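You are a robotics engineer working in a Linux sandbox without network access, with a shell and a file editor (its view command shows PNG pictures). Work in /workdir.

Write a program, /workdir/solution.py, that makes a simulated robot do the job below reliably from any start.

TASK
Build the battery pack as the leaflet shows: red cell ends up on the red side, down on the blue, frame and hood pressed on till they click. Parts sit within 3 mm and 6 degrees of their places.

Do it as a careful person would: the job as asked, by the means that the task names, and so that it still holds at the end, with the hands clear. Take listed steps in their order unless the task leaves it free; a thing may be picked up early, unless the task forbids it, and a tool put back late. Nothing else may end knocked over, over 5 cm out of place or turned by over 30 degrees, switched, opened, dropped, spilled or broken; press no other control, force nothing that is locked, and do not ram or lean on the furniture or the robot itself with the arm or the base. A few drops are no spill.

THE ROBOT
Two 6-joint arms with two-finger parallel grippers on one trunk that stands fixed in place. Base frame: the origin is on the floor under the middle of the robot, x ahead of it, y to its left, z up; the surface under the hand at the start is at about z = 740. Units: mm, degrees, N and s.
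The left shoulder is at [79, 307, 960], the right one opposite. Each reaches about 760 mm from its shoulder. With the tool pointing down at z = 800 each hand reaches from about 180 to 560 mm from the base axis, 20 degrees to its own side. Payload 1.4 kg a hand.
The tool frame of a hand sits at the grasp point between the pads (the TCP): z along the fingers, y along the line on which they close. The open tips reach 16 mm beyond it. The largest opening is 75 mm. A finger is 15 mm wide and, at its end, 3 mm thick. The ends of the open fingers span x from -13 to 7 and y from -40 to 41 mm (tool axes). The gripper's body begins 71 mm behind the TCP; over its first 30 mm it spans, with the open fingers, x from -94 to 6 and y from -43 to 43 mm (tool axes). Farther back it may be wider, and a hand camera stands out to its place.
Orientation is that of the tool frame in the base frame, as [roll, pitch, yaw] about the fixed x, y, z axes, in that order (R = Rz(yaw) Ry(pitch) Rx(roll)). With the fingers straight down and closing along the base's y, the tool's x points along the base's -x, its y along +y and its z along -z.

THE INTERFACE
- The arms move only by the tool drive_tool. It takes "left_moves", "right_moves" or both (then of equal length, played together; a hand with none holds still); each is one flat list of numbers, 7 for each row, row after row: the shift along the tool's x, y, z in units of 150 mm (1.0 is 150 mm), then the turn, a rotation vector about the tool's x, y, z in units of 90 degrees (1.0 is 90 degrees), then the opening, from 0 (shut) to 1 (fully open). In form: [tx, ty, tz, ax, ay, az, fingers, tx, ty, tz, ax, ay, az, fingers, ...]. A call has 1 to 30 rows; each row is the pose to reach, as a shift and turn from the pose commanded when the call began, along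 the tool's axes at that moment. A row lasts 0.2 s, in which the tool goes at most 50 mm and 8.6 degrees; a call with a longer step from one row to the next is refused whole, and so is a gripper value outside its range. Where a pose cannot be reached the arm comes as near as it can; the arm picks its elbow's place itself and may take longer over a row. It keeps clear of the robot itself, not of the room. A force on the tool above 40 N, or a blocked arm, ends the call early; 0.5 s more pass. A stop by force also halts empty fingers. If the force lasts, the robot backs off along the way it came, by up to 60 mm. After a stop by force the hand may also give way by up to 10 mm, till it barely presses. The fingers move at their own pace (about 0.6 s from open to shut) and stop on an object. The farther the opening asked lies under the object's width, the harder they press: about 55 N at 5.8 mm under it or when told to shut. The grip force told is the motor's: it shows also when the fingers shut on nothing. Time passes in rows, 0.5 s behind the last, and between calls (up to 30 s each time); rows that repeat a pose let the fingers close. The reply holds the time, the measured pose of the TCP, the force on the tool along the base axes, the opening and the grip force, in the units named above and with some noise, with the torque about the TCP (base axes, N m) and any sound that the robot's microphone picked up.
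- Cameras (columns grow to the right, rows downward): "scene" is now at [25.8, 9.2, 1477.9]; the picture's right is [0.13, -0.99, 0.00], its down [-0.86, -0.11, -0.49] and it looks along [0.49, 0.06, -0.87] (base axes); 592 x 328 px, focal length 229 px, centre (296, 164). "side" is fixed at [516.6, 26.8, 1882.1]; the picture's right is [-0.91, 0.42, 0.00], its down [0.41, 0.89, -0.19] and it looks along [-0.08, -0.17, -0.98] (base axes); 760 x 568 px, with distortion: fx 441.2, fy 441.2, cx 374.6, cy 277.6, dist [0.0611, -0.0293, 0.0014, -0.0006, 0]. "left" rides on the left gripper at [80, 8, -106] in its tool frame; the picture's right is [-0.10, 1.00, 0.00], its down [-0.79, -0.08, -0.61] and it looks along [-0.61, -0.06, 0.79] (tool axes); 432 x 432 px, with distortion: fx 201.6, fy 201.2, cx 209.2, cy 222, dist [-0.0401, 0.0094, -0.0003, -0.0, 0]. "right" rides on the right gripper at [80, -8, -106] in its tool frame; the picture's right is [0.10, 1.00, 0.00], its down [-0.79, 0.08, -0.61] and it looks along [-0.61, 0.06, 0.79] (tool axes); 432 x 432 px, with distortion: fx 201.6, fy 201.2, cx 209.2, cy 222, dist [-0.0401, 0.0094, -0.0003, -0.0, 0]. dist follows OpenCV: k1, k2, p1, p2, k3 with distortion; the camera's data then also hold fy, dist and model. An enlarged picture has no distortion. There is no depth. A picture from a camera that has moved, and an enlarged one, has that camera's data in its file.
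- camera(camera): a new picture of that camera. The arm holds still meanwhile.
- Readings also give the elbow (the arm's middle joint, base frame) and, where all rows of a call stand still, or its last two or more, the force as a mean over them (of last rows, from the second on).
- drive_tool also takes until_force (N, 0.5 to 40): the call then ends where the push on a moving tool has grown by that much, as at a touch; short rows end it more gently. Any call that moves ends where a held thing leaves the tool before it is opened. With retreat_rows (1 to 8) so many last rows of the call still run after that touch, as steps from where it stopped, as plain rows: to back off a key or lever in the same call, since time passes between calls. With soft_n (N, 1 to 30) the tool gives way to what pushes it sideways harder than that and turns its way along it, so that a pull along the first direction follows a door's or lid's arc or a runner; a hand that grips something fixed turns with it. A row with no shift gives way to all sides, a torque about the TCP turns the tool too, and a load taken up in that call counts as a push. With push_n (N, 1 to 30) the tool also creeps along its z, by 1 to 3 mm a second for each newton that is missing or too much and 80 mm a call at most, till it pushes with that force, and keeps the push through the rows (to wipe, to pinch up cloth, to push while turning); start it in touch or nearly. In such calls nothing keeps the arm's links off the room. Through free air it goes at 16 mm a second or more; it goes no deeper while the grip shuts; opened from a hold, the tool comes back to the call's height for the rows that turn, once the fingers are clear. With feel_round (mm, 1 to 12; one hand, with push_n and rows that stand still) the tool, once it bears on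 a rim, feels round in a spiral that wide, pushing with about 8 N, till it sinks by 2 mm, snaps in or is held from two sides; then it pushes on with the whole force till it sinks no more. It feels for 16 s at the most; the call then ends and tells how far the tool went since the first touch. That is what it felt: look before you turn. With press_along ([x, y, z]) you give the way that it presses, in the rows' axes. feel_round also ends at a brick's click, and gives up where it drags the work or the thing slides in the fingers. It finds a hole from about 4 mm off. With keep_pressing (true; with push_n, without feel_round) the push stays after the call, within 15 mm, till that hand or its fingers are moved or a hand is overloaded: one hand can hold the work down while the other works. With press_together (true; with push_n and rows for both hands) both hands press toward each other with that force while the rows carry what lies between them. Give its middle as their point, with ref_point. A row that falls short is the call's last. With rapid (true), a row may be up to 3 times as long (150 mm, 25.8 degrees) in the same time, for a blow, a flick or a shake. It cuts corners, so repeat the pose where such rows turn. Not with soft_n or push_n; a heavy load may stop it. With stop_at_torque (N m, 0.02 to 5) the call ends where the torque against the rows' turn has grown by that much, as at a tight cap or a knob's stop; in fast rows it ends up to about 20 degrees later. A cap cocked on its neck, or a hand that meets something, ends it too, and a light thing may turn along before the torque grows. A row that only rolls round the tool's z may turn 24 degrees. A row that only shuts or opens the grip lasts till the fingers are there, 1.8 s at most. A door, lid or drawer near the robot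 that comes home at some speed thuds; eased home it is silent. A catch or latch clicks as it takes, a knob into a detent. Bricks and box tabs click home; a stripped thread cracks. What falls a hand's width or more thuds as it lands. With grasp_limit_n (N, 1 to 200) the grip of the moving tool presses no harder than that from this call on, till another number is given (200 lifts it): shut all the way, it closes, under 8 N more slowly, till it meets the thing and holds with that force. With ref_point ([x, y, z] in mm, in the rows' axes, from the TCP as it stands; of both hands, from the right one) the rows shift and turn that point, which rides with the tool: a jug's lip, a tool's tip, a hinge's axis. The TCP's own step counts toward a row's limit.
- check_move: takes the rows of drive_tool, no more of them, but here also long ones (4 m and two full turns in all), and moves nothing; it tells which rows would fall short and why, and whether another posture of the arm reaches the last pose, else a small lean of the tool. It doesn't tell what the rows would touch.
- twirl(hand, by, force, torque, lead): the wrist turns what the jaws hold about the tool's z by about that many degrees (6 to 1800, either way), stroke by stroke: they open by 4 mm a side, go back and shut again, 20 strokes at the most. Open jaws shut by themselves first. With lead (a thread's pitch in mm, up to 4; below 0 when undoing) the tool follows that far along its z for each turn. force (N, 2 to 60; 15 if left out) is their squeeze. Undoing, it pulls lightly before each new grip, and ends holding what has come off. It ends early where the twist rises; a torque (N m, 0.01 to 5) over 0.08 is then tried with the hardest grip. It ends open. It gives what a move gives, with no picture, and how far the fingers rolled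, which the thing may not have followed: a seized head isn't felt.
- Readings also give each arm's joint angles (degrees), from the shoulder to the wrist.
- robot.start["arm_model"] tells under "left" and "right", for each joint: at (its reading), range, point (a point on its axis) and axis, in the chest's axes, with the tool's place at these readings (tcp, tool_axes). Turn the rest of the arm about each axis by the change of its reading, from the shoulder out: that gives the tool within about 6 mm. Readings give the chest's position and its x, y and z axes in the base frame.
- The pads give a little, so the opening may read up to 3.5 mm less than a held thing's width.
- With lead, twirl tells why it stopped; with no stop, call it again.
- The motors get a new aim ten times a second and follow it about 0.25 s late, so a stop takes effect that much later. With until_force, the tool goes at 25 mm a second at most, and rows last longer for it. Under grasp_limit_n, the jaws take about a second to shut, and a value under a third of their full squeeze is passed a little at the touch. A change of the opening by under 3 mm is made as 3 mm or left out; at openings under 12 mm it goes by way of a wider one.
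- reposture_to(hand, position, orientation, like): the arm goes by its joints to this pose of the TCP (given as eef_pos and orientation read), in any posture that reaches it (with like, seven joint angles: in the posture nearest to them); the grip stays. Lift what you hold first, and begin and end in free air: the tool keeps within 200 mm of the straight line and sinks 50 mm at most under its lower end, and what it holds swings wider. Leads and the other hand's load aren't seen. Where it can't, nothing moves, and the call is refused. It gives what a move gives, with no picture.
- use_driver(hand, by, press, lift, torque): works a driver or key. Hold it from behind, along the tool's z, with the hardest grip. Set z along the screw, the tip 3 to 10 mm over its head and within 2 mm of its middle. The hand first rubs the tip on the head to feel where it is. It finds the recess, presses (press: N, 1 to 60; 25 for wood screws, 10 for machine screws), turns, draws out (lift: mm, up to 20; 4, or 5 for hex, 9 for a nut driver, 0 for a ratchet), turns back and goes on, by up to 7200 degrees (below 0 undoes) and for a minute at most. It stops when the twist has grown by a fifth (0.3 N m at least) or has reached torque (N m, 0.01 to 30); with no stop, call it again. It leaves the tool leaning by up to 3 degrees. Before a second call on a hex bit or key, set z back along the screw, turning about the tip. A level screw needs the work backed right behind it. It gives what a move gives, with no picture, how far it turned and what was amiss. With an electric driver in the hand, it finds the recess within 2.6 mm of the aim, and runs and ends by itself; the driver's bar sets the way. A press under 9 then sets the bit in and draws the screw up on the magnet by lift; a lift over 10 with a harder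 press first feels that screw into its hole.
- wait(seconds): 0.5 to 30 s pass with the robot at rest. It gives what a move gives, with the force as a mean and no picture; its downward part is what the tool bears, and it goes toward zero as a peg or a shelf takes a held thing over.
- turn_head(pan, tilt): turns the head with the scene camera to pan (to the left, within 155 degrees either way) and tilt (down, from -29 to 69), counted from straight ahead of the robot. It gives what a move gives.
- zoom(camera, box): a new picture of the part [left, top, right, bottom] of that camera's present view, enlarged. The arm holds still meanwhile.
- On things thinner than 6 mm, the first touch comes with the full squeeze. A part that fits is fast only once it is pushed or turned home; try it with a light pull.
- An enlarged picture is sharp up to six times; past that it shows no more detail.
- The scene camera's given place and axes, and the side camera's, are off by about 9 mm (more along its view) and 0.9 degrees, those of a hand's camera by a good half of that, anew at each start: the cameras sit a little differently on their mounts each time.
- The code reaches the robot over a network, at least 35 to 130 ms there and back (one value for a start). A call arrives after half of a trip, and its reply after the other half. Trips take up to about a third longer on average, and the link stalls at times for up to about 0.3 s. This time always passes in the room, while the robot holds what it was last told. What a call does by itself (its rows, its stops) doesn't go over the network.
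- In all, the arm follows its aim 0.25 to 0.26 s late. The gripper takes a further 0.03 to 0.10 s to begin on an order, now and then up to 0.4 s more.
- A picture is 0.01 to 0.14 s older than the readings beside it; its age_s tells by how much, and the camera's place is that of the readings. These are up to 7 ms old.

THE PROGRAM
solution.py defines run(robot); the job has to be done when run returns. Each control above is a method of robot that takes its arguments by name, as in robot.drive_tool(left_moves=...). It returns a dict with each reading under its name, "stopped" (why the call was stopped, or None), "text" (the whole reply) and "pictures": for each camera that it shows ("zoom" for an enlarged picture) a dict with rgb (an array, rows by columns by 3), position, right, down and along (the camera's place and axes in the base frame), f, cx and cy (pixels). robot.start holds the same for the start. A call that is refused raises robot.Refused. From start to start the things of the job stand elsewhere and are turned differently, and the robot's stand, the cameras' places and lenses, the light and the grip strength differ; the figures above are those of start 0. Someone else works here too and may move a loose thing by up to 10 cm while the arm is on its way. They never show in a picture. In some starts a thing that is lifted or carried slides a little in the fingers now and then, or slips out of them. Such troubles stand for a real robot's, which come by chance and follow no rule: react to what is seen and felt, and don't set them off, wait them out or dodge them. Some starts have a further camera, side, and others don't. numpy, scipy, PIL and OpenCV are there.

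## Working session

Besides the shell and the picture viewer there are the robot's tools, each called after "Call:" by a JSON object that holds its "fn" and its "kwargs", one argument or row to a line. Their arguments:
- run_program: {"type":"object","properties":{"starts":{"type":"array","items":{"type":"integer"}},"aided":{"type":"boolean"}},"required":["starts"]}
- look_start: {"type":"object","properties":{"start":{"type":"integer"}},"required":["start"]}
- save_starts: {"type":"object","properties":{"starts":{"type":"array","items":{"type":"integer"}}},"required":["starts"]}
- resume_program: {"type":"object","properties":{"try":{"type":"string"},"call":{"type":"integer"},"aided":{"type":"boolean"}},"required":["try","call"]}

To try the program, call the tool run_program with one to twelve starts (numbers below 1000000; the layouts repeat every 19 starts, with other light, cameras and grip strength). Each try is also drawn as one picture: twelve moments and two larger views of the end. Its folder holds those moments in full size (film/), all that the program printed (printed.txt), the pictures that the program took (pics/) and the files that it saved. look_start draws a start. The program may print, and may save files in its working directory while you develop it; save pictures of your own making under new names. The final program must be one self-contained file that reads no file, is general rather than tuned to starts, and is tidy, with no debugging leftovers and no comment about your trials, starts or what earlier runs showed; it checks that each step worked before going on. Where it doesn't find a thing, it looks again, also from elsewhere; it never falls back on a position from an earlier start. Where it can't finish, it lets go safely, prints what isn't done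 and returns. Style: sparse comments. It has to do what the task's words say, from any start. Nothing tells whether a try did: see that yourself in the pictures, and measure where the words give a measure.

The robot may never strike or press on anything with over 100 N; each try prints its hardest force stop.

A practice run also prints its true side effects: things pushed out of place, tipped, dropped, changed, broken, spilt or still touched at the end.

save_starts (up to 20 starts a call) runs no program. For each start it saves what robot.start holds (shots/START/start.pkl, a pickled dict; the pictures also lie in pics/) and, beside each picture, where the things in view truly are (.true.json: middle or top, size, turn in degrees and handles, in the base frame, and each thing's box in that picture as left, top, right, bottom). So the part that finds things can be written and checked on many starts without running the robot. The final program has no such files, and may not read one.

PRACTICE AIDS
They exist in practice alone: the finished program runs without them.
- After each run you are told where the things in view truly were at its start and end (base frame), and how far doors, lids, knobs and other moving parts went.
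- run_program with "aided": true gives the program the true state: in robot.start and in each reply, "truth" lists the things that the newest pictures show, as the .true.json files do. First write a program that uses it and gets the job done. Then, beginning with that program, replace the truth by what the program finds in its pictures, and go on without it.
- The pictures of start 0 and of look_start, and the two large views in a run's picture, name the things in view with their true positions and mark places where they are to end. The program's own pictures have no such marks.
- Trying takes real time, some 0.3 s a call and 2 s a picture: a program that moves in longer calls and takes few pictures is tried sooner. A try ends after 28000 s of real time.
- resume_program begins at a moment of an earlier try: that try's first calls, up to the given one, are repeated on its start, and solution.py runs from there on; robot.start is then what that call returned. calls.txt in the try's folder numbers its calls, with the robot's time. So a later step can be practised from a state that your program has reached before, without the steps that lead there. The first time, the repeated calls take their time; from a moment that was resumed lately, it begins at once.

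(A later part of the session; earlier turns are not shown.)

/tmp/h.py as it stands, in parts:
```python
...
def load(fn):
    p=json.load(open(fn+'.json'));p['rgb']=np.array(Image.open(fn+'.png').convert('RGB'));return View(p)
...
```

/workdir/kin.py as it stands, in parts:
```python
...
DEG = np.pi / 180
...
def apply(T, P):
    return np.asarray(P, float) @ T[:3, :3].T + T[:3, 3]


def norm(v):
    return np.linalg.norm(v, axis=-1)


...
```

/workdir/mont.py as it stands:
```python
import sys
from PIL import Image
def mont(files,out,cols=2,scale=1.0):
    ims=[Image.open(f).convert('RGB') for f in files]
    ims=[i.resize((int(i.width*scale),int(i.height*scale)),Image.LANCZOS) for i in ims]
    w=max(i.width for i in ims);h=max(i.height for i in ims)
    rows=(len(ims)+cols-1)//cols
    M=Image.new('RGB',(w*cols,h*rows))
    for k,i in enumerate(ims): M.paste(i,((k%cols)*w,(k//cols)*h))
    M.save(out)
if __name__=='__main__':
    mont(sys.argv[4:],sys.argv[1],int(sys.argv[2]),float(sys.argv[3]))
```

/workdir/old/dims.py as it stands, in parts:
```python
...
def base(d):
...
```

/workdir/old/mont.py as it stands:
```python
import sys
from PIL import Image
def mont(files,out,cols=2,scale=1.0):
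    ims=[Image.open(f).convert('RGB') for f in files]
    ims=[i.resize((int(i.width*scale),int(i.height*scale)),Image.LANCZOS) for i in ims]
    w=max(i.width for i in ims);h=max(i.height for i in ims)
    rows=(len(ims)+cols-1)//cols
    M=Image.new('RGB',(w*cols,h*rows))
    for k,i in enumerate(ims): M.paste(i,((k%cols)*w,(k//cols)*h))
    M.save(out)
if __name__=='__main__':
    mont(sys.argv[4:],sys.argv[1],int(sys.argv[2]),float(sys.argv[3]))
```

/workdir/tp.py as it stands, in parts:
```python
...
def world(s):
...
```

```bash
cd /workdir; V="LAG" ./lg 025_start5 "TAKE hood" | head -40; ls runs/025_start5; ls runs/025_start5/s | sed -n 272,292p
```

```text
TAKE hood right final q [-21.64 24.21 124.35 31.49 0.88 88.16] cost 5.04 [733.3]
 mv l dq [109.14 -71.67 35.1 48.31 19.13 16.83] err [0.01 -0.48 0.19 0.2 0.11 0.22] lag [0.2 -0.32 0.22 0.31 0.2 0.1 ]
 mv r dq [-39.63 -17.86 61.41 -1.63 27.53 114.67] err [0.59 -0.48 0.8 -0.05 0.22 0.76] lag [-0.29 1.45 -0.41 -0.33 0.25 -0.45]
 see 276 r hood q 0.63 moved [3.45 -6.72 1.47 -0.57 0.99 0.87]
 offset [-0.5 -0.51 0.54 0.24 -2.43 3.82] at [384.99 -287.99 772.4 ] left [0.15 0.11 0.02 -0.03 0.6 0.86]
 mv r dq [-1.16 3.19 3.06 -6.54 -0.6 -1.88] err [0.12 -2.43 -0.93 3.41 -1.73 0.11] lag [0.01 3.54 1.09 -3.77 1.2 -0.66]
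 see 277 r hood q 0.63 moved [1.18 -0.58 -0.4 -0.15 0.49 0.63]
 offset [-0.48 -0.58 0.32 0.71 -2.23 3.82] at [383.79 -287.72 772.4 ] left [0.55 0.08 0.1 -0.01 0.3 0.43]
 servo [-1.26 -5.71 -17.65] 1.55
 mv r dq [0. 2.2 1.46 -3.89 1.81 -0.14] err [-0.21 -2.37 -1.12 3.46 -2.15 -0.18] lag [0.3 3.48 1.56 -3.82 2.55 -0.4 ]
 see 278 r hood q 0.62 moved [0.91 -0.05 0.24 -0.07 0.2 0.46]
 offset [-0.47 -0.59 0.2 0.96 -2.17 3.82] at [383.3 -287.86 772.4 ] left [0.51 0.07 0.11 -0.01 0.15 0.34]
 servo [-1.32 -5.8 -18.09] 1.81
 mv r dq [0. 2.37 1.34 -3.78 1.85 -0.09] err [-0.09 -2.49 -1.13 3.52 -2.07 -0.21] lag [0.36 3.6 1.9 -3.88 2.48 -0.32]
 see 279 r hood q 0.63 moved [0.66 -0.21 -0.06 -0.09 0.15 0.29]
 offset [-0.46 -0.6 0.12 1.1 -2.14 3.81] at [382.97 -287.7 772.4 ] left [0.4 0.05 0.08 -0.01 0.12 0.24]
 servo [-1.4 -5.89 -18.43] 1.99
 mv r dq [0. 2.49 1.26 -3.71 1.88 0.03] err [-0.17 -2.99 -0.49 2.88 -2.26 -0.1 ] lag [0.43 4.1 1.6 -3.24 2.67 -0.25]
 see 280 r hood q 0.62 moved [0.57 -0.04 -0.28 0.09 0.23 0.3 ]
 offset [-0.46 -0.62 0.04 1.24 -2.08 3.82] at [382.91 -287.5 772.4 ] left [0.33 0.06 0.05 -0.01 0.18 0.26]
 servo [-1.37 -5.94 -18.8 ] 2.38
 mv r dq [0. 2.99 0.7 -3.13 1.9 0.03] err [-0.39 -3.05 -0.46 2.82 -2.53 -0.21] lag [0.66 4.16 1.71 -3.19 2.93 -0.07]
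 see 281 r hood q 0.66 moved [0.53 -0.04 0.1 -0.02 0.06 0.26]
 offset [-0.45 -0.62 -0.01 1.33 -2.07 3.82] at [382.73 -287.49 772.4 ] left [0.35 0.05 0.08 -0. 0.05 0.22]
 servo [-1.42 -5.85 -19.02] 3.00
 mv r dq [0.64 6.57 1.88 -7.81 2.93 0.45] err [-0.92 -6.11 -1.18 7.01 -3.38 -0.42] lag [1.19 7.23 2.57 -7.37 3.79 0.5 ]
 see 282 r hood q 0.65 moved [4.49 -2.73 -0.38 0.03 0.37 -0.46]
 offset [-0.46 -0.99 -0.19 1.43 -2.07 3.83] at [382.23 -286.56 772.4 ] left [2.17 0.12 0.5 -0. 0.33 -0.02]
 servo [-1.42 -5.1 -39.18] 3.49
 mv r dq [1.05 6.33 1.59 -7.19 3.38 0.58] err [-1.04 -6.36 -1.28 7.13 -3.55 -0.07] lag [1.58 7.47 2.78 -7.49 3.95 0.44]
 see 283 r hood q 0.65 moved [2.91 -1.23 -0.43 0.13 0.42 -0.29]
 offset [-0.45 -1.14 -0.41 1.53 -2. 3.83] at [382.69 -286.22 772.4 ] left [1.62 0.1 0.36 -0. 0.33 -0.03]
 servo [-1.41 -5.07 -39.8 ] 3.66
 mv r dq [1.12 6.5 1.5 -7.22 3.48 0.28] err [-0.56 -6.3 -1.75 7.64 -3.23 -0.03] lag [1.83 7.41 3.25 -8. 3.64 0.43]
 see 284 r hood q 0.66 moved [1.85 -0.52 -1.39 0.18 0.19 -0.04]
 offset [-0.44 -1.23 -0.52 1.61 -1.98 3.84] at [383.38 -284.84 772.4 ] left [1.04 0.08 0.24 -0. 0.17 0.08]
 servo [-1.56 -5.6 -40.28] 3.28
 mv r dq [0.85 6.35 1.94 -7.74 3.21 0.49] err [-0.29 -6.42 -1.92 7.72 -2.61 -0.14] lag [1.72 7.53 3.42 -8.08 3.02 0.55]
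 see 285 r hood q 0.62 moved [1.36 0.32 -0.52 0.16 0.15 0.06]
 offset [-0.44 -1.28 -0.61 1.69 -1.99 3.84] at [384.29 -284.38 772.4 ] left [0.79 0.07 0.17 -0. 0.16 0.12]
calls.txt
film
film.png
log.txt
pics
printed.txt
s
solution.py
survey0.pkl
survey1.pkl
survey10.pkl
survey11.pkl
survey12.pkl
survey2.pkl
survey3.pkl
survey4.pkl
survey5.pkl
survey6.pkl
survey7.pkl
survey8.pkl
survey9.pkl
272_base.jpg
273_board.jpg
274_base.jpg
275_seated.jpg
276_hood.jpg
277_hood.jpg
278_hood.jpg
279_hood.jpg
280_hood.jpg
281_hood.jpg
282_hood.jpg
283_hood.jpg
284_hood.jpg
285_hood.jpg
286_hood.jpg
287_hood.jpg
288_hood.jpg
289_hood.jpg
290_hood.jpg
291_hood.jpg
292_hood.jpg
```

```bash
cd /workdir; python3 mont.py /tmp/m.png 3 1 runs/025_start5/s/276_hood.jpg runs/025_start5/s/277_hood.jpg runs/025_start5/s/283_hood.jpg; ls runs/025_start5/film runs/025_start5/pics | head -40; cat runs/025_start5/printed.txt | head -60
```

```text
runs/025_start5/film:
00_0s.png
01_70s.png
02_130s.png
03_214s.png
04_344s.png
05_533s.png
06_799s.png
07_915s.png
08_1032s.png
09_1154s.png
10_1305s.png
11_1530s.png

runs/025_start5/pics:
000_left.json
000_left.png
000_right.json
000_right.png
000_scene.json
000_scene.png
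000_side.json
000_side.png
004_scene.json
004_scene.png
005_zoom.json
005_zoom.png
006_zoom.json
006_zoom.png
007_zoom.json
007_zoom.png
008_zoom.json
008_zoom.png
009_zoom.json
009_zoom.png
010_zoom.json
010_zoom.png
011_zoom.json
011_zoom.png
012_zoom.json
Setback: the fingers missed the hood
Setback: the right arm was stopped: stopped in row 1 (right hand): the force on the tool passed its limit at 40 N (the readings are from after the stop); the commanded pose is now the measured one
Setback: the right arm was stopped: stopped in row 1 (right hand): the force on the tool passed its limit at 40 N (the readings are from after the stop); the commanded pose is now the measured one
Setback: the fingers missed the hood
Setback: the right arm was stopped: stopped in row 1 (right hand): the force on the tool passed its limit at 40 N (the readings are from after the stop); the commanded pose is now the measured one
Setback: the fingers missed the hood
Setback: the fingers missed the hood
Setback: the fingers missed the hood
The pack is built.
```

View /tmp/m.png

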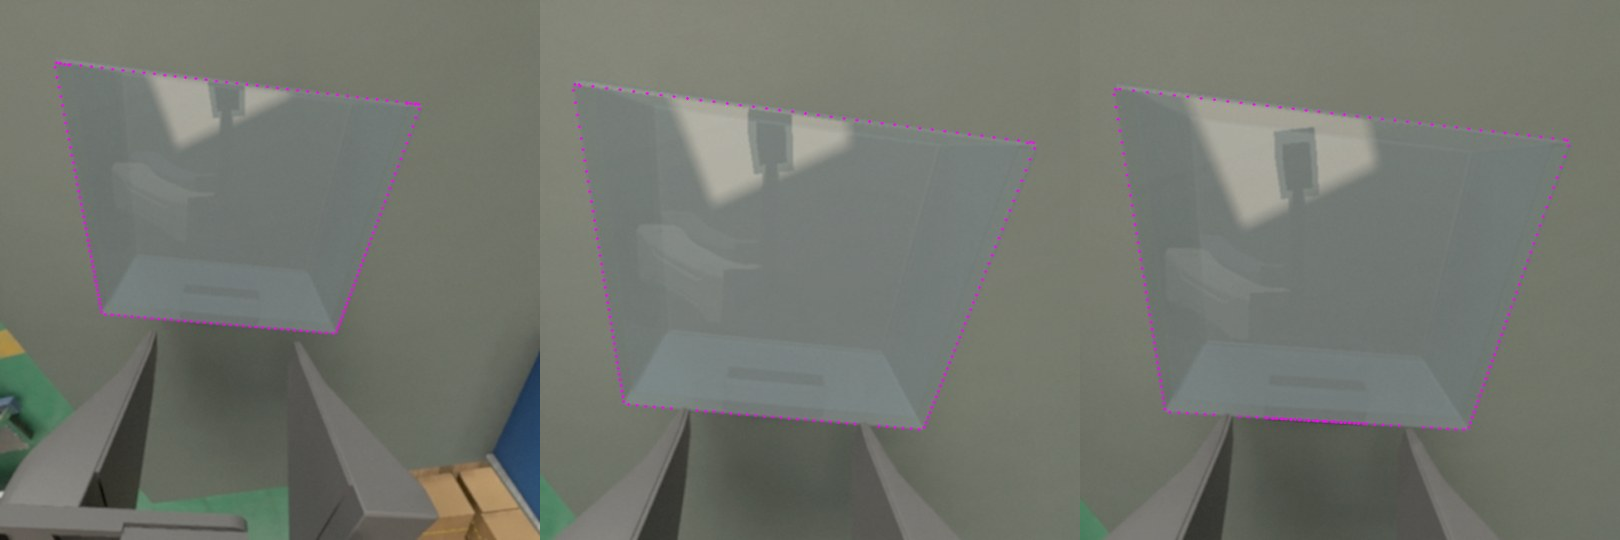

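View /workdir/runs/025_start5/film.png

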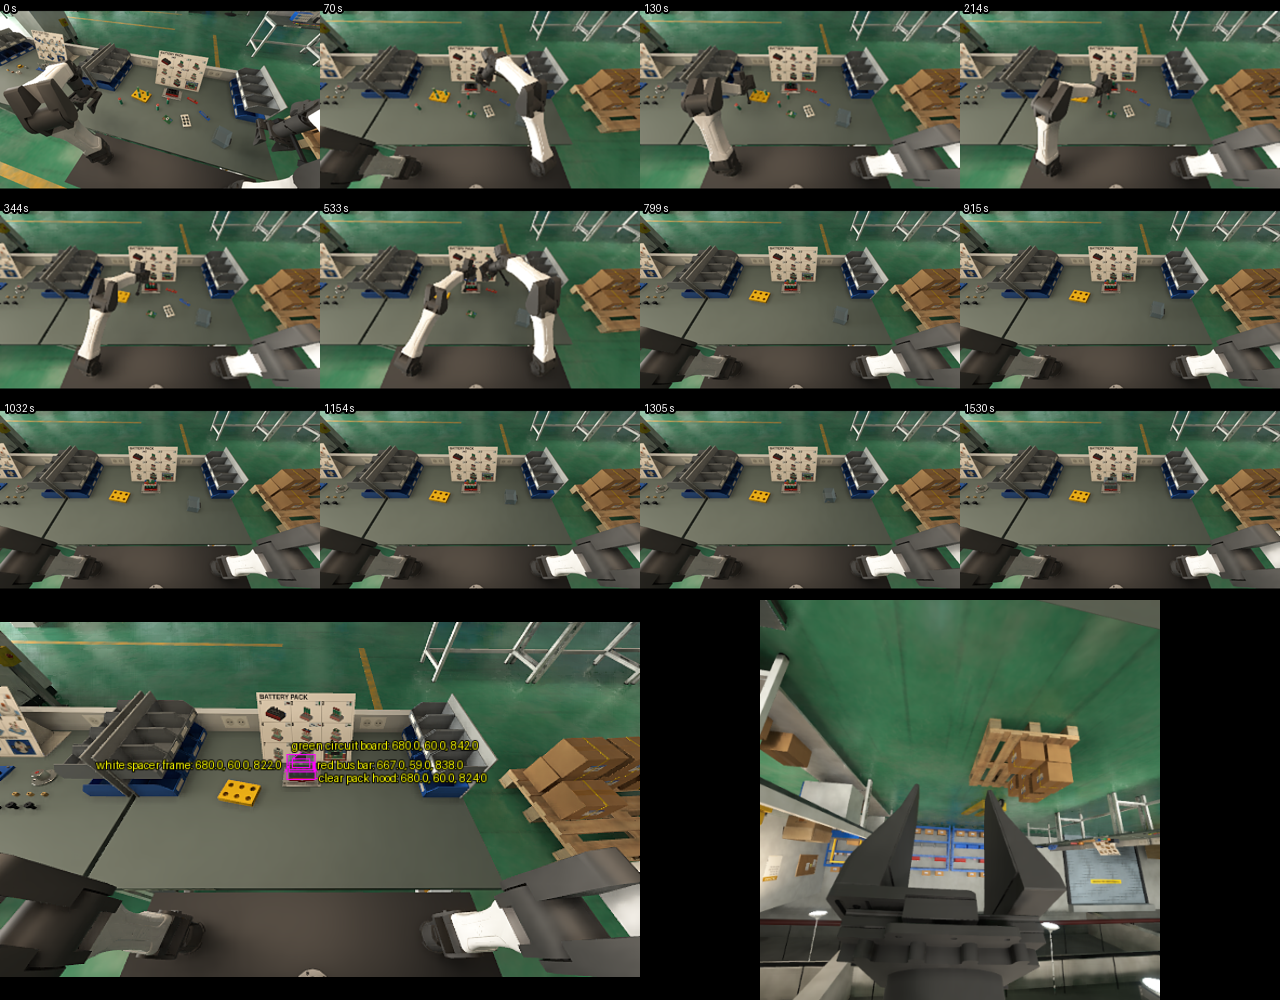

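```bash
cd /workdir; V="offset\|  mv \|LAG" ./lg 025_start6 "DRAG" | head -24; echo; V="offset\|  mv \|LAG" ./lg 025_start14 "DRAG" | head -24;  V="offset\|  mv \|LAG" ./lg 025_start14 | head -24
```

```text
DRAG right [5.52 71.42 52.86 -0.08 5.74 -41.11] [-272.16 -65.78 0. ] [867.2]
 see 306 r hood q 0.70 moved [5.66 1.3 1.36 0.18 -1.09 -0.33]
survey [('hood', [753, -317], 90), ('holder', [540, 367], 0)]
DRAG right [5.68 67.34 61.26 -4.39 5.88 -41.02] [-279.91 6.93 0. ] [915.4]
 see 307 r hood q 0.75 moved [5.43 2.33 0.69 -0.46 -1.08 -0.22]
survey [('hood', [742, -314], 90), ('holder', [540, 367], 0)]
DRAG right [5.92 65.46 61.58 1.18 5.62 -40.59] [-279.94 5.95 0. ] [965.0]
 see 308 r hood q 0.77 moved [4.8 2.16 3.72 -0.36 -1.07 -0.28]
survey [('holder', [540, 367], 0)]
TROUBLE the hood is not seen [1013.9]
survey [('holder', [540, 368], 0)]
TROUBLE the hood is not seen [1013.9]
survey [('holder', [539, 361], 0)]
TROUBLE the hood is not seen [1013.9]
survey [('holder', [539, 360], 0)]
TROUBLE the hood is not seen [1013.9]
survey [('holder', [539, 361], 0)]
TROUBLE the hood is not seen [1013.9]
survey [('holder', [540, 368], 0)]
TROUBLE the hood is not seen [1013.9]
survey [('holder', [539, 361], 0)]
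TROUBLE the hood is not seen [1013.9]
survey [('holder', [540, 367], 0)]
TROUBLE the hood is not seen [1013.9]

DRAG right [18.76 68.6 54.84 5.88 -13.68 -55.96] [-199.95 -4.25 0. ] [717.5]
 see 260 r hood q 0.62 moved [5.58 5.51 -0.71 -0.58 -0.37 0.83]
survey [('holder', [402, 447], 0), ('hood', [720, -88], 89)]
DRAG right [20.46 65.6 61.13 2.57 -13.58 -55.88] [-239.71 -11.69 0. ] [764.9]
 see 261 r hood q 0.63 moved [4.57 3.43 -2.01 -0.44 -0.05 0.15]
survey [('holder', [402, 447], 0), ('hood', [674, -49], 89)]
DRAG right [14.92 60.71 71.18 -3.66 -5.79 40.46] [-198.39 -25.31 0. ] [815.6]
 see 262 r hood q 0.28 moved [-15.61 7.1 -7.2 3.67 2.35 -1.58]
TROUBLE the hood is not where it was [831.1]
survey [('holder', [402, 447], 0), ('hood', [673, -49], 89)]
DRAG right [14.91 60.63 71.36 -3.76 -5.79 40.46] [-198.39 -25.29 0. ] [843.7]
 see 263 r hood q 0.27 moved [-15.58 6.53 -7.04 3.49 2.49 -2.01]
TROUBLE the hood is not where it was [858.8]
survey [('holder', [402, 447], 0), ('hood', [673, -49], 89)]
DRAG right [14.91 60.64 71.35 -3.76 -5.79 40.46] [-198.39 -25.29 0. ] [871.5]
 see 264 r hood q 0.28 moved [-15.51 7.58 -5.94 3.72 2.36 -1.8 ]
TROUBLE the hood is not where it was [886.5]
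survey [('holder', [402, 447], 0), ('hood', [673, -49], 89)]
DRAG right [14.91 60.63 71.34 -3.75 -5.79 40.46] [-198.39 -25.3 0. ] [899.1]
 see 265 r hood q 0.28 moved [-15.35 7.12 -6.3 3.72 2.39 -1.53]
TROUBLE the hood is not where it was [914.2]
survey [('holder', [402, 447], 0), ('hood', [674, -49], 89)]
DRAG right [14.93 60.7 71.23 -3.7 -5.79 40.46] [-198.39 -25.34 0. ] [927.0]
 see 266 r hood q 0.28 moved [-15.65 7. -7.16 3.76 2.39 -1.7 ]
survey [('blue', [406, 154], 0), ('board', [503, 62], 0), ('red', [463, -100], 0), ('frame', [544, -95], 0), ('holder', [404, 442], 0), ('plus', [532, 650], 0), ('minus',
mount left [-1.97 -3.83 3.61 -0.12 -0.25 -0.49] 0.72
 see 2 l base q 0.65 moved [-3.69 2.67 -0.08 -0.8 0.17 -0.23]
 see 3 l base q 0.73 moved [1.32 2.03 1.26 0.13 -0.05 0.07]
 see 4 l base q 0.77 moved [-1.04 2.16 -1.18 -0.22 0.13 -0.12]
mount right [4.94 -7.15 -5.34 0.48 0.22 -0.05] 0.70
TROUBLE the right camera does not see its fingers and the base [48.4]
survey [('blue', [403, 161], 0), ('board', [500, 68], 0), ('red', [460, -94], 0), ('frame', [541, -89], 0), ('holder', [401, 448], 0), ('plus', [407, 262], 0), ('plus', [
TAKE minus left final q [28.61 20.44 129.23 -9.83 -0.75 -1.19] cost 3.13 [57.1]
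 see 6 l minus q 0.76 moved [0.44 1.15 0.32 0.2 2.23 -1.82]
 see 7 l minus q 0.77 moved [-2.51 -0.43 0.68 -0.21 0.85 0. ]
 servo [-1.19 -0.16 -0.02] 0.43
 see 8 l minus q 0.79 moved [-1.23 1.51 0.63 0.05 0.24 0. ]
 servo [-0.38 0.76 0.04] 0.27
 gripped 19.70 21
 see 9 l minus q 0.80 moved [-1.44 -0.77 0.49 0.07 -0.24 0. ]
INSERT minus q [-4.37 48.88 70.53 20.37 -2.53 -3.16] [82.0]
 see 10 l base q 0.71 moved [5.33 -9.03 -1.66 -0.91 -0.85 -0.19]
 see 11 l minus q 0.73 moved [0.14 -0.27 0.05 -0.1 -0.08 -0. ]
 see 12 l base q 0.72 moved [0.86 -0.77 -0.1 -0.26 -0.19 -0.15]
 see 13 l minus q 0.74 moved [-0.18 -0.08 0.1 -0.06 -0.14 -0. ]
 servo [-0.1 -1.02 -2.57] 0.25
 see 14 l base q 0.76 moved [-0.6 0.03 -0.14 -0.09 -0.06 0.03]
 see 15 l minus q 0.73 moved [-0.42 0.18 0.23 0.36 -0.19 0. ]
```

```bash
cd /workdir; python3 mont.py /tmp/m.png 3 0.8 runs/025_start6/s/30[678]_hood.jpg runs/025_start14/s/26[012]_hood.jpg; grep -A12 "DRAG" runs/025_start6/log.txt | grep -v "offset\|LAG" | sed 's/  */ /g' | cut -c1-200 | head -30
```

```text
DRAG right [ 5.52 71.42 52.86 -0.08 5.74 -41.11] [-272.16 -65.78 0. ] [867.2]
 mv l dq [ 87.6 -35.03 3.36 32.09 -36.24 -40.3 ] err [ 0.2 -0.28 0.58 -0.05 -0.46 -0.25] lag [ 0.26 -0.38 -0.21 0.37 -0.02 -0.05]
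 mv r dq [-39.1 -20.99 1.71 57.36 -31.33 -20.63] err [-0.06 -0.52 0.63 -0.11 0.11 0.19] lag [-0.24 -0.52 -0.48 0.4 -0.39 -0.34]
 see 306 r hood q 0.70 moved [ 5.66 1.3 1.36 0.18 -1.09 -0.33]
 mv r dq [ 6.08 21.21 11.05 -72.93 6.81 -42.56] err [ 0.03 -0.18 0.2 0.41 0.11 0.01] lag [ 0.19 0.96 -0.24 -0.51 0.25 -0.21]
 mv r dq [-0.03 3.74 0.93 -5.1 -0.11 -0.01] err [ 0.1 0.37 -0.48 0.98 -0.05 0.01] lag [ 0.12 0.47 0.38 -1.21 -0.27 -0.21]
 mv r dq [-0.1 0.8 0.49 -2.16 0.05 -0.01] err [-0.17 -0.21 -0.05 0.35 -0.23 -0.24] lag [-0.12 0.94 0.09 -0.88 -0.08 0.04]
--
DRAG right [ 5.68 67.34 61.26 -4.39 5.88 -41.02] [-279.91 6.93 0. ] [915.4]
 mv r dq [ 85.01 55.4 -35.1 -0.04 -0.95 1.49] err [ 0.05 -0.71 1.67 -0.63 -0.48 0.19] lag [ 0.16 1.44 -1.86 0.52 0.18 0.06]
 see 307 r hood q 0.75 moved [ 5.43 2.33 0.69 -0.46 -1.08 -0.22]
 mv r dq [ 6.16 17.67 14.64 -73.5 6.97 -42.74] err [ 0.04 0.14 -0.43 -0.08 0.07 0.17] lag [ 0.16 0.81 0.47 -0.44 0.26 -0.38]
 mv r dq [-0.04 3.64 1.38 -4.65 -0.07 -0.17] err [ 0.08 -0.15 0.32 0. -0.25 -0.16] lag [ 0.12 1.05 -0.15 -0.5 0.1 -0.1 ]
 mv r dq [-0.08 1.37 -0.31 -1.22 0.25 0.16] err [-0.18 -0.14 -0.12 0.19 -0. 0.11] lag [-0.12 1.08 -0.08 -0.69 0.31 0.08]
 mv r dq [ -0. -17.41 -2.28 19.69 0. -0. ] err [-0.18 -0.25 0.05 0.2 0.02 0.01] lag [ 0.07 -0.58 -0.25 0.02 0.03 -0.23]
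--
DRAG right [ 5.92 65.46 61.58 1.18 5.62 -40.59] [-279.94 5.95 0. ] [965.0]
 mv r dq [ 85.11 61.63 -40.65 -0.3 -1. 1.24] err [ 0.11 0.29 0.24 -0.59 -0.19 0.05] lag [ 0.07 0.65 -0.58 0.09 0.01 0.07]
 see 308 r hood q 0.77 moved [ 4.8 2.16 3.72 -0.36 -1.07 -0.28]
 mv r dq [ 5.88 9.67 19.47 -65.98 6.26 -42.26] err [ 0. -0.08 0.52 -0.45 0.16 0.11] lag [ 0.15 0.94 -0.45 0.13 0.15 -0.32]
 mv r dq [-0. 3.54 1.03 -4.56 -0.16 -0.11] err [ 0.11 -0.04 0.07 0.22 -0.02 0.07] lag [ 0.04 0.92 -0.15 -0.4 -0.11 -0.31]
 mv r dq [-0.11 1.17 0.11 -1.52 0.02 -0.07] err [-0.16 -0.15 -0.09 0.42 -0.07 -0.05] lag [-0.19 1.05 -0.01 -0.67 -0.06 -0.24]
 mv r dq [ -0. -16.54 -3.4 19.94 0. -0. ] err [-0.1 -0.17 -0.05 0.15 0.01 -0.08] lag [ 0.02 -0.48 -0.36 0.22 -0.13 -0.21]
```

View /tmp/m.png

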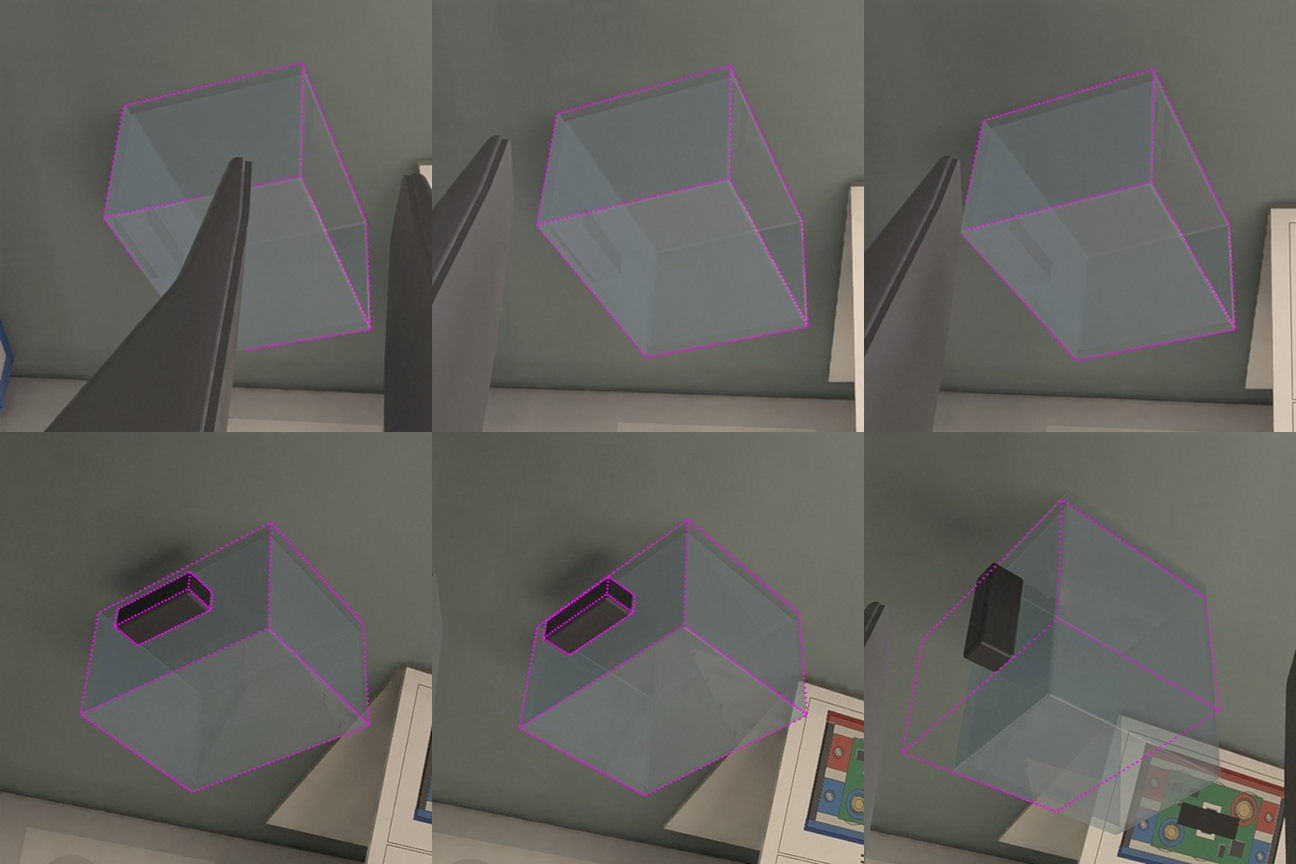

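```bash
cd /workdir; cat lay.py; cat tp.py; ls shots/0 shots/0/pics | head -30; python3 - <<'E'
import json,glob
f=glob.glob('/workdir/shots/0/**/*scene*.true.json',recursive=True)[0]
d=json.load(open(f));print(str(d)[:900])
E
```

```text
import pickle,json,glob,sys
for s in map(int,sys.argv[1:]):
    st=pickle.load(open(f'shots/{s}/start.pkl','rb'))
    seen={}
    for f in sorted(glob.glob(f'shots/{s}/pics/*.true.json')):
        for t in json.load(open(f))['things']:
            seen[(t['name'],tuple(t['centre']))]=t
    print('== start',s,list(st['pictures']),st['left_eef_pos'],st['right_eef_pos'],st['head pan, tilt'],st['chest position'],st['pictures']['scene']['position'],st['pictures']['scene']['f'],st['pictures']['scene']['rgb'].shape, st['pictures']['left']['f'])
    for k,t in sorted(seen.items()):
        print('   ',t['name'],t['centre'],t['size'],t['yaw'],t['tilt'],t['foot_top_z'], {a:b for a,b in t.items() if a not in('name','centre','size','yaw','tilt','foot_top_z','box')})
from plan import *
from dev import *
class A:
    def __init__(s,side): s.side=side;s.hand=Hand((80,8*side,-106));s.name='L' if side>0 else 'R';s.tcp=fk(side,np.array([85*side,-10,80,75,0,0.]));s.parked=True
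    def azimuth(s,p): return np.arctan2(p[1]-300*s.side,p[0]-60)/DEG
    def reach(s,T): return ik(s.side,T)
def world(s):
    P=Planner();P.arms=[A(1),A(-1)];tr=truth(s);P.base=[t for t in tr if t.kind=='base'][0];P.loose=[t for t in tr if t.kind!='base'];bx,by=P.base.T[:2,3]
    w=Shape();w.box(0,200,-214,214,-10,300,'');P.walls=[Thing('wall',pose(ry(24),(bx+110,by,740)),w)]
    for side in(-1,1):
        w=Shape()
        for back,top in ((0,85),(20,175),(120,240)): w.box(0,500,side*back,side*350,0,top,'')
        P.walls.append(Thing('wall',shift(bx-114,by+side*521,740),w))
    P.bench=np.array([(bx-510,by-690),(900,by-690),(900,by+690),(bx-510,by+690)],np.float32)
    return P
def tl(T): return int(round(np.arctan2(T[:2,2]@-T[:2,0]/max(norm(T[:2,0]),1e-6) if abs(T[2,0])<.99 else -T[2,0],-T[2,2])/DEG))
if __name__=='__main__':
  for s in map(int,sys.argv[1:]):
    P=world(s);out=[];t0=time.time()
    for kind,seat in SEATS:
        c=[t for t in P.loose if t.kind==kind]
        if not c: out.append(kind+':none');continue
        hops=[(P.plan(t,seat,0),t) for t in c];hops=[h for h in hops if h[0]]
        t=min(hops,key=lambda h:h[0].cost)[1] if hops else c[0];txt=''
        for k in range(5):
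            h=P.plan(t,seat)
            if not h and kind=='hood' and k<3:
                r=P.haul(t,seat)
                if r: txt+='drag%d/%d>'%(lean(r[1]@pose(rx(180))),norm(r[3]));t.T=shift(*r[3]*.88)@t.T;continue
            if not h: txt+='FAIL'+str(np.round(t.centre[:2]).astype(int));break
            txt+=f'{h.arm.name}{tl(h.source@h.grip)}';t.T=h.target
            if h.final: txt+=f'({h.cost:.0f})';break
            txt+='>'
        P.loose.remove(t);t.T=P.base.T@seat;P.placed.append(t);out.append(kind[:2]+':'+txt)
    print(s,'%.0fs'%(time.time()-t0),' '.join(out),flush=True)
shots/0:
pics
start.pkl

shots/0/pics:
000_left.json
000_left.png
000_left.true.json
000_right.json
000_right.png
000_right.true.json
000_scene.json
000_scene.png
000_scene.true.json
000_side.json
000_side.png
000_side.true.json
{'time_s': 0.0, 'things': [{'name': 'green pack cell', 'centre': [613.0, 86.0, 775.0], 'size': [21.0, 21.0, 70.0], 'yaw': -39.0, 'tilt': 0, 'foot_top_z': [740.0, 810.0], 'box': [291, 112, 297, 128]}, {'name': 'green pack cell', 'centre': [519.0, 355.0, 775.0], 'size': [21.0, 21.0, 70.0], 'yaw': -179.0, 'tilt': 0, 'foot_top_z': [740.0, 810.0], 'box': [215, 125, 225, 140]}, {'name': 'green pack cell', 'centre': [417.0, -35.0, 775.0], 'size': [21.0, 21.0, 70.0], 'yaw': 68.0, 'tilt': 0, 'foot_top_z': [740.0, 810.0], 'box': [318, 160, 325, 174]}, {'name': 'green pack cell', 'centre': [500.0, 143.0, 779.0], 'size': [21.0, 21.0, 70.0], 'yaw': -95.0, 'tilt': 180, 'foot_top_z': [744.0, 814.0], 'box': [271, 134, 278, 147]}, {'name': 'green pack cell', 'centre': [454.0, 197.0, 779.0], 'size': [21.0, 21.0, 70.0], 'yaw': -95.0, 'tilt': 180, 'foot_top_z': [744.0, 814.0], 'box': [253, 143, 261, 156]}, 
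```

```bash
cd /workdir; cat dev.py | head -20; cat > hl2.py <<'E'
from tp import *
for s in range(19):
    P=world(s)
    h=[t for t in P.loose if t.kind=='hood']
    if not h: print(s,'none');continue
    h=h[0];c=apply(h.T,(0,0,41.5));out=[]
    for side in (1,-1):
        d=np.array([60,300*side])-c[:2];z=h.T[:2,2]
        out.append('%s r%d th%d'%('L' if side>0 else 'R',norm(d),np.arctan2(d[0]*z[1]-d[1]*z[0],d@z)/DEG))
    print(s,np.round(c[:2]),'base',np.round(P.base.T[:2,3]),out)
E
python3 hl2.py
```

```text
import pickle,sys,json,glob,time
from parts import *
from PIL import Image
np.set_printoptions(precision=2,suppress=True,linewidth=200)
BASES={0:(580,-40),1:(580,10),2:(580,-90),3:(630,-140),4:(630,60),5:(680,60),6:(630,60),7:(630,-40),8:(680,-40),9:(630,160),10:(680,-40),11:(630,-90),12:(580,-40),13:(630,-140),14:(630,160),15:(630,60),16:(580,-40),17:(630,10),18:(630,60)}
def conv(t):
    n,c,y=t['name'],t['centre'],t['yaw'];p=(c[0],c[1],740)
    if 'cell' in n and 'holder' not in n: return Thing('minus',shift(c[0],c[1],744)) if t['tilt']>90 else Thing('plus',shift(*p))
    for k,kind,a in (('holder','holder',90),('frame','frame',90),('red bus','red',90),('blue bus','blue',-90),('board','board',90)):
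        if k in n: return Thing(kind,pose(rz(y+a),p))
    if 'hood' in n: return Thing('hood',pose(rz(y-90)@ry(90),(c[0],c[1],772.5))@shift(0,0,-49.5))
def truth(s):
    seen={}
    for f in sorted(glob.glob(f'/workdir/shots/{s%19}/pics/*.true.json')):
        for t in json.load(open(f))['things']: seen[(t['name'],tuple(t['centre']))]=t
    out=[x for x in map(conv,seen.values()) if x]+[Thing('base',shift(*BASES[s%19],740))]
    if not any(t.kind=='holder' for t in out):
        c=[t for t in seen.values() if 'cell' in t['name'] and t['tilt']>90];m=np.mean([t['centre'] for t in c],0);R=rz(c[0]['yaw']+90)
        out.append(Thing('holder',pose(R,(m[0],m[1],740))@shift(-8.3,0,0)))
    return out
0 [ 553. -465.] base [580. -40.] ['L r910 th148', 'R r519 th109']
1 [ 445. -208.] base [580.  10.] ['L r637 th-63', 'R r396 th-129']
2 [ 216. -265.] base [580. -90.] ['L r586 th-91', 'R r160 th-178']
3 [ 467. -476.] base [ 630. -140.] ['L r875 th-120', 'R r443 th-159']
4 [ 787. -220.] base [630.  60.] ['L r893 th-35', 'R r731 th-77']
5 [ 375. -333.] base [680.  60.] ['L r707 th133', 'R r316 th76']
6 [ 756. -322.] base [630.  60.] ['L r933 th152', 'R r696 th112']
7 [ 774. -320.] base [630. -40.] ['L r945 th152', 'R r714 th113']
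8 [ 679. -341.] base [680. -40.] ['L r890 th-15', 'R r620 th-58']
9 [736. -63.] base [630. 160.] ['L r767 th21', 'R r716 th-26']
10 [ 713. -228.] base [680. -40.] ['L r839 th107', 'R r656 th62']
11 [ 508. -404.] base [630. -90.] ['L r834 th125', 'R r459 th81']
12 [ 634. -388.] base [580. -40.] ['L r895 th-146', 'R r581 th171']
13 [ 323. -306.] base [ 630. -140.] ['L r660 th-118', 'R r263 th176']
14 [743. -98.] base [630. 160.] ['L r791 th86', 'R r712 th39']
15 [ 559. -245.] base [630.  60.] ['L r738 th89', 'R r502 th35']
16 [ 662. -267.] base [580. -40.] ['L r826 th142', 'R r602 th95']
17 [ 659. -214.] base [630.  10.] ['L r789 th19', 'R r605 th-29']
18 [ 672. -358.] base [630.  60.] ['L r899 th103', 'R r615 th61']
```

```bash
cd /workdir; V="offset\|  mv \|LAG" ./lg 025_start8 "TAKE frame" | head -100
```

```text
TAKE frame right final q [10.06 53.48 83.7 16.37 -41.74 -52.48] cost 5.50 [447.2]
 see 150 r frame q 0.77 moved [-1.52 8.69 2.17 0.25 -0.27 1.16]
 see 151 r frame q 0.77 moved [-0.24 0.08 -0.25 0.02 -0.01 -0.06]
 servo [-1.25 0.55 -0.78] 0.45
 see 152 r frame q 0.76 moved [0.16 0.07 0.07 -0.08 -0.07 -0.19]
 servo [1.4 0.76 2.01] 0.56
 see 153 r frame q 0.76 moved [-0. -0.09 0.29 0.12 -0.03 0.15]
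 servo [0.1 0.43 1.48] 0.16
 see 154 r frame q 0.76 moved [-0.36 -0.25 0.2 0.01 0.01 -0.18]
 servo [-0.39 -0.57 0.64] 0.81
 gripped 2.40 4
 see 155 r frame q 0.75 moved [-0.42 -0.35 0.27 -0.56 0.22 0.38]
INSERT frame q [23.02 61.86 49.58 23.87 17.07 15.99] [483.8]
WATCH [-149.1 217. 225.09 1. ] [-17.78 43.19 58.77 35.87 26.31 28.57]
 see 156 l base q 0.76 moved [-2.81 -2.25 -3.85 0.42 0.3 -0.64]
 see 157 r base q 0.75 moved [-2.22 -3.06 -2.1 -0.07 0.93 0.08]
 see 158 r frame q 0.66 moved [1.56 0.49 -2.08 0.21 -5.18 0.33]
 SLIP 43.91
 see 159 l base q 0.77 moved [0.09 -0.14 -0.22 0.08 0.15 -0.08]
 see 160 l frame q 0.68 moved [-0.59 1.33 1.81 -0.07 4.57 -0.45]
 GATE 99.74
 see 161 r base q 0.75 moved [-0.46 2.26 0.66 -0.04 -0.05 0.11]
 see 162 r frame q 0.65 moved [-0.13 -0.12 0.16 0.05 -0.1 0.02]
 see 163 l base q 0.78 moved [0.15 0.21 -0.11 0.02 0.02 -0.04]
 see 164 l frame q 0.69 moved [-0.12 1.02 1.97 -0.17 4.37 -0.3 ]
 GATE 100.68
 servo [0.27 1.06 -0. ] 0.42
 see 165 r base q 0.75 moved [0.41 0.1 0.09 0.01 0.08 -0.08]
 see 166 r frame q 0.66 moved [-0.3 -0.24 -0.1 -0.02 0.06 0.24]
 see 167 l base q 0.77 moved [0.07 0.1 -0.13 0. 0.06 -0.05]
 see 168 l frame q 0.70 moved [0.17 0.99 2.14 -0.11 4.35 -0.39]
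 GATE 106.57
 servo [1.13 -1.76 0.01] 1.14
 see 169 r base q 0.75 moved [0.05 0.03 -0.09 -0.06 0.05 -0.16]
 see 170 r frame q 0.66 moved [-1.66 -0.89 -0.23 -0.29 0.17 1.39]
 see 171 l base q 0.77 moved [-0.01 0.24 0.02 -0. 0.03 -0.03]
 see 172 l frame q 0.70 moved [0.29 1.32 2.09 0.07 4.18 -1.18]
 GATE 107.77
 servo [0.56 -1.39 0.02] 1.44
 see 173 r base q 0.75 moved [-0.18 0.33 0.36 -0.1 0.06 -0.17]
 see 174 r frame q 0.66 moved [-0.18 0.17 -0.04 0.17 -0.15 -0.49]
 see 175 l base q 0.78 moved [-0. 0.28 0. 0.02 0.03 0.01]
 see 176 l frame q 0.68 moved [0.47 1.11 2.08 -0.08 4.32 -0.83]
 GATE 111.47
 servo [-0.2 -0.28 0.02] 0.32
 sunk -4.31
 see 177 r base q 0.75 moved [-0.21 -0.15 -1.23 -0.08 -0.01 -0.14]
 see 178 r frame q 0.66 moved [-0.8 -0.6 -0.15 -0.28 0.1 0.86]
 see 179 l base q 0.77 moved [0.2 -0.02 -0.13 -0.09 -0.11 -0. ]
 see 180 l frame q 0.68 moved [0.81 1.21 2.35 0.19 4.21 -1.33]
 GATE 117.12
 inserted [0.76 -0.25 1.83 -0.17 -0.41 0.36] [-1.3 0.1 0.5]
 see 181 l base q 0.76 moved [-0.12 0.72 0.72 -0.2 -0.26 0.05]
 seated 182 frame 0.73 [0.69 -0.52 0.74 -0.1 -0.15 0.28]
PRESS frame right [25.42 61.66 59.38 3.89 12.42 8.54] [516.9]
 see 183 r base q 0.74 moved [1.71 1.26 0.48 0.21 -0.46 0.38]
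 see 184 r base q 0.73 moved [1.75 -2.1 0.19 -0.03 -0. -0.27]
 servo [1.18 -1.37 0.87] 0.30
 push 2 moved [0.99 0.74 0.28] clicks 0
 push 16 moved [4.2 2.57 0.19] clicks 0
 TEXT 534.50 stopped in row 12 (right hand): the arm was blocked (hand on something outside); the commanded pose is now the measured one
 see 185 l base q 0.75 moved [-0.06 1.21 0.42 -0.12 -0.11 0.25]
 seated 186 frame 0.74 [0.35 -0.71 0.95 -0.23 -0.16 0.48]
PRESS frame right [25.43 61.64 59.37 3.92 12.44 8.56] [537.5]
 see 187 r base q 0.72 moved [-0.25 -0.48 0.13 0.13 0.06 0.3 ]
 see 188 r base q 0.71 moved [-0.01 -0.57 -0.16 0.05 0.13 0.1 ]
 servo [-0.3 -2.67 -0.96] 0.46
 see 189 r base q 0.71 moved [0.2 -0.35 -0.2 -0.03 0.12 -0.15]
 servo [0.48 -0.56 4.41] 0.46
 see 190 r base q 0.70 moved [0.3 0.27 1.06 0.03 -0.02 0.09]
 servo [0.85 1.61 4.74] 1.00
 see 191 r base q 0.70 moved [0.04 0.27 0.13 0.05 -0.08 0.22]
 servo [-0.35 0.41 1.18] 0.63
 push 2 moved [1.53 1.34 0.21] clicks 0
 TEXT 556.80 heard: snap
 TEXT 556.80 stopped in row 10 (right hand): the arm was blocked (hand on something outside); the commanded pose is now the measured one
 see 192 l base q 0.73 moved [0.13 1.7 0.61 0.16 0.16 0.05]
 seated 193 frame 0.76 [0.66 -0.67 -0.21 -0.19 -0.13 0.15]
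TAKE blue right final q [-34.75 36.08 129.39 -34.26 -20.96 -17.28] cost 6.53 [559.8]
 see 194 r blue q 0.74 moved [-1.37 -2.63 -4.27 1. -0.47 0.01]
 see 195 r blue q 0.74 moved [-0.05 -1.64 0.14 0.34 0.04 0.1 ]
 servo [2.73 0.86 3.63] 0.64
 see 196 r blue q 0.73 moved [-0.17 0.8 0.74 0.13 0. -0.06]
 servo [-1.28 0.96 2.31] 0.60
 see 197 r blue q 0.76 moved [-0.18 -0.33 -0.05 0.14 0.12 -0.13]
 servo [1. -0.22 1.8 ] 0.42
 see 198 r blue q 0.76 moved [-0.07 -0.36 -0.02 0.07 0.14 0.11]
 servo [-0.29 -0.14 1.48] 0.31
 gripped 7.40 9
 see 199 r blue q 0.73 moved [-0.17 -0.64 0.05 -0.09 0.54 -0.04]
INSERT blue q [20.34 66.61 42.41 20.37 -0.19 0.07] [592.8]
WATCH [-135.65 196.59 223.99 1. ] [-19.54 49.33 48.84 38.85 24.59 27.19]
 see 200 l base q 0.68 moved [-0.81 -2.34 0.52 0.08 0.21 -0.21]
 see 201 r base q 0.71 moved [-0.33 8.8 4.19 1.04 -0.05 -0.1 ]
 see 202 r blue q 0.72 moved [-0.25 -0.76 -2.01 0.09 -10.45 1.19]
 SLIP 143.19
 see 203 l base q 0.70 moved [0.24 -0.39 -0.22 0.06 0.17 -0.09]
 see 204 l blue q 0.75 moved [0.72 2.39 1.27 0.41 8.8 -1.36]
 GATE 84.74
 see 205 r base q 0.71 moved [-0.09 -0.25 -0.65 -0.08 -0.16 -0.15]
```

```bash
cd /workdir; d=runs/025_start8/s; python3 mont.py /tmp/m.png 3 1 $d/155_* $d/158_* $d/160_* $d/199_* $d/202_* $d/204_*
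```

```text
(no output)
```

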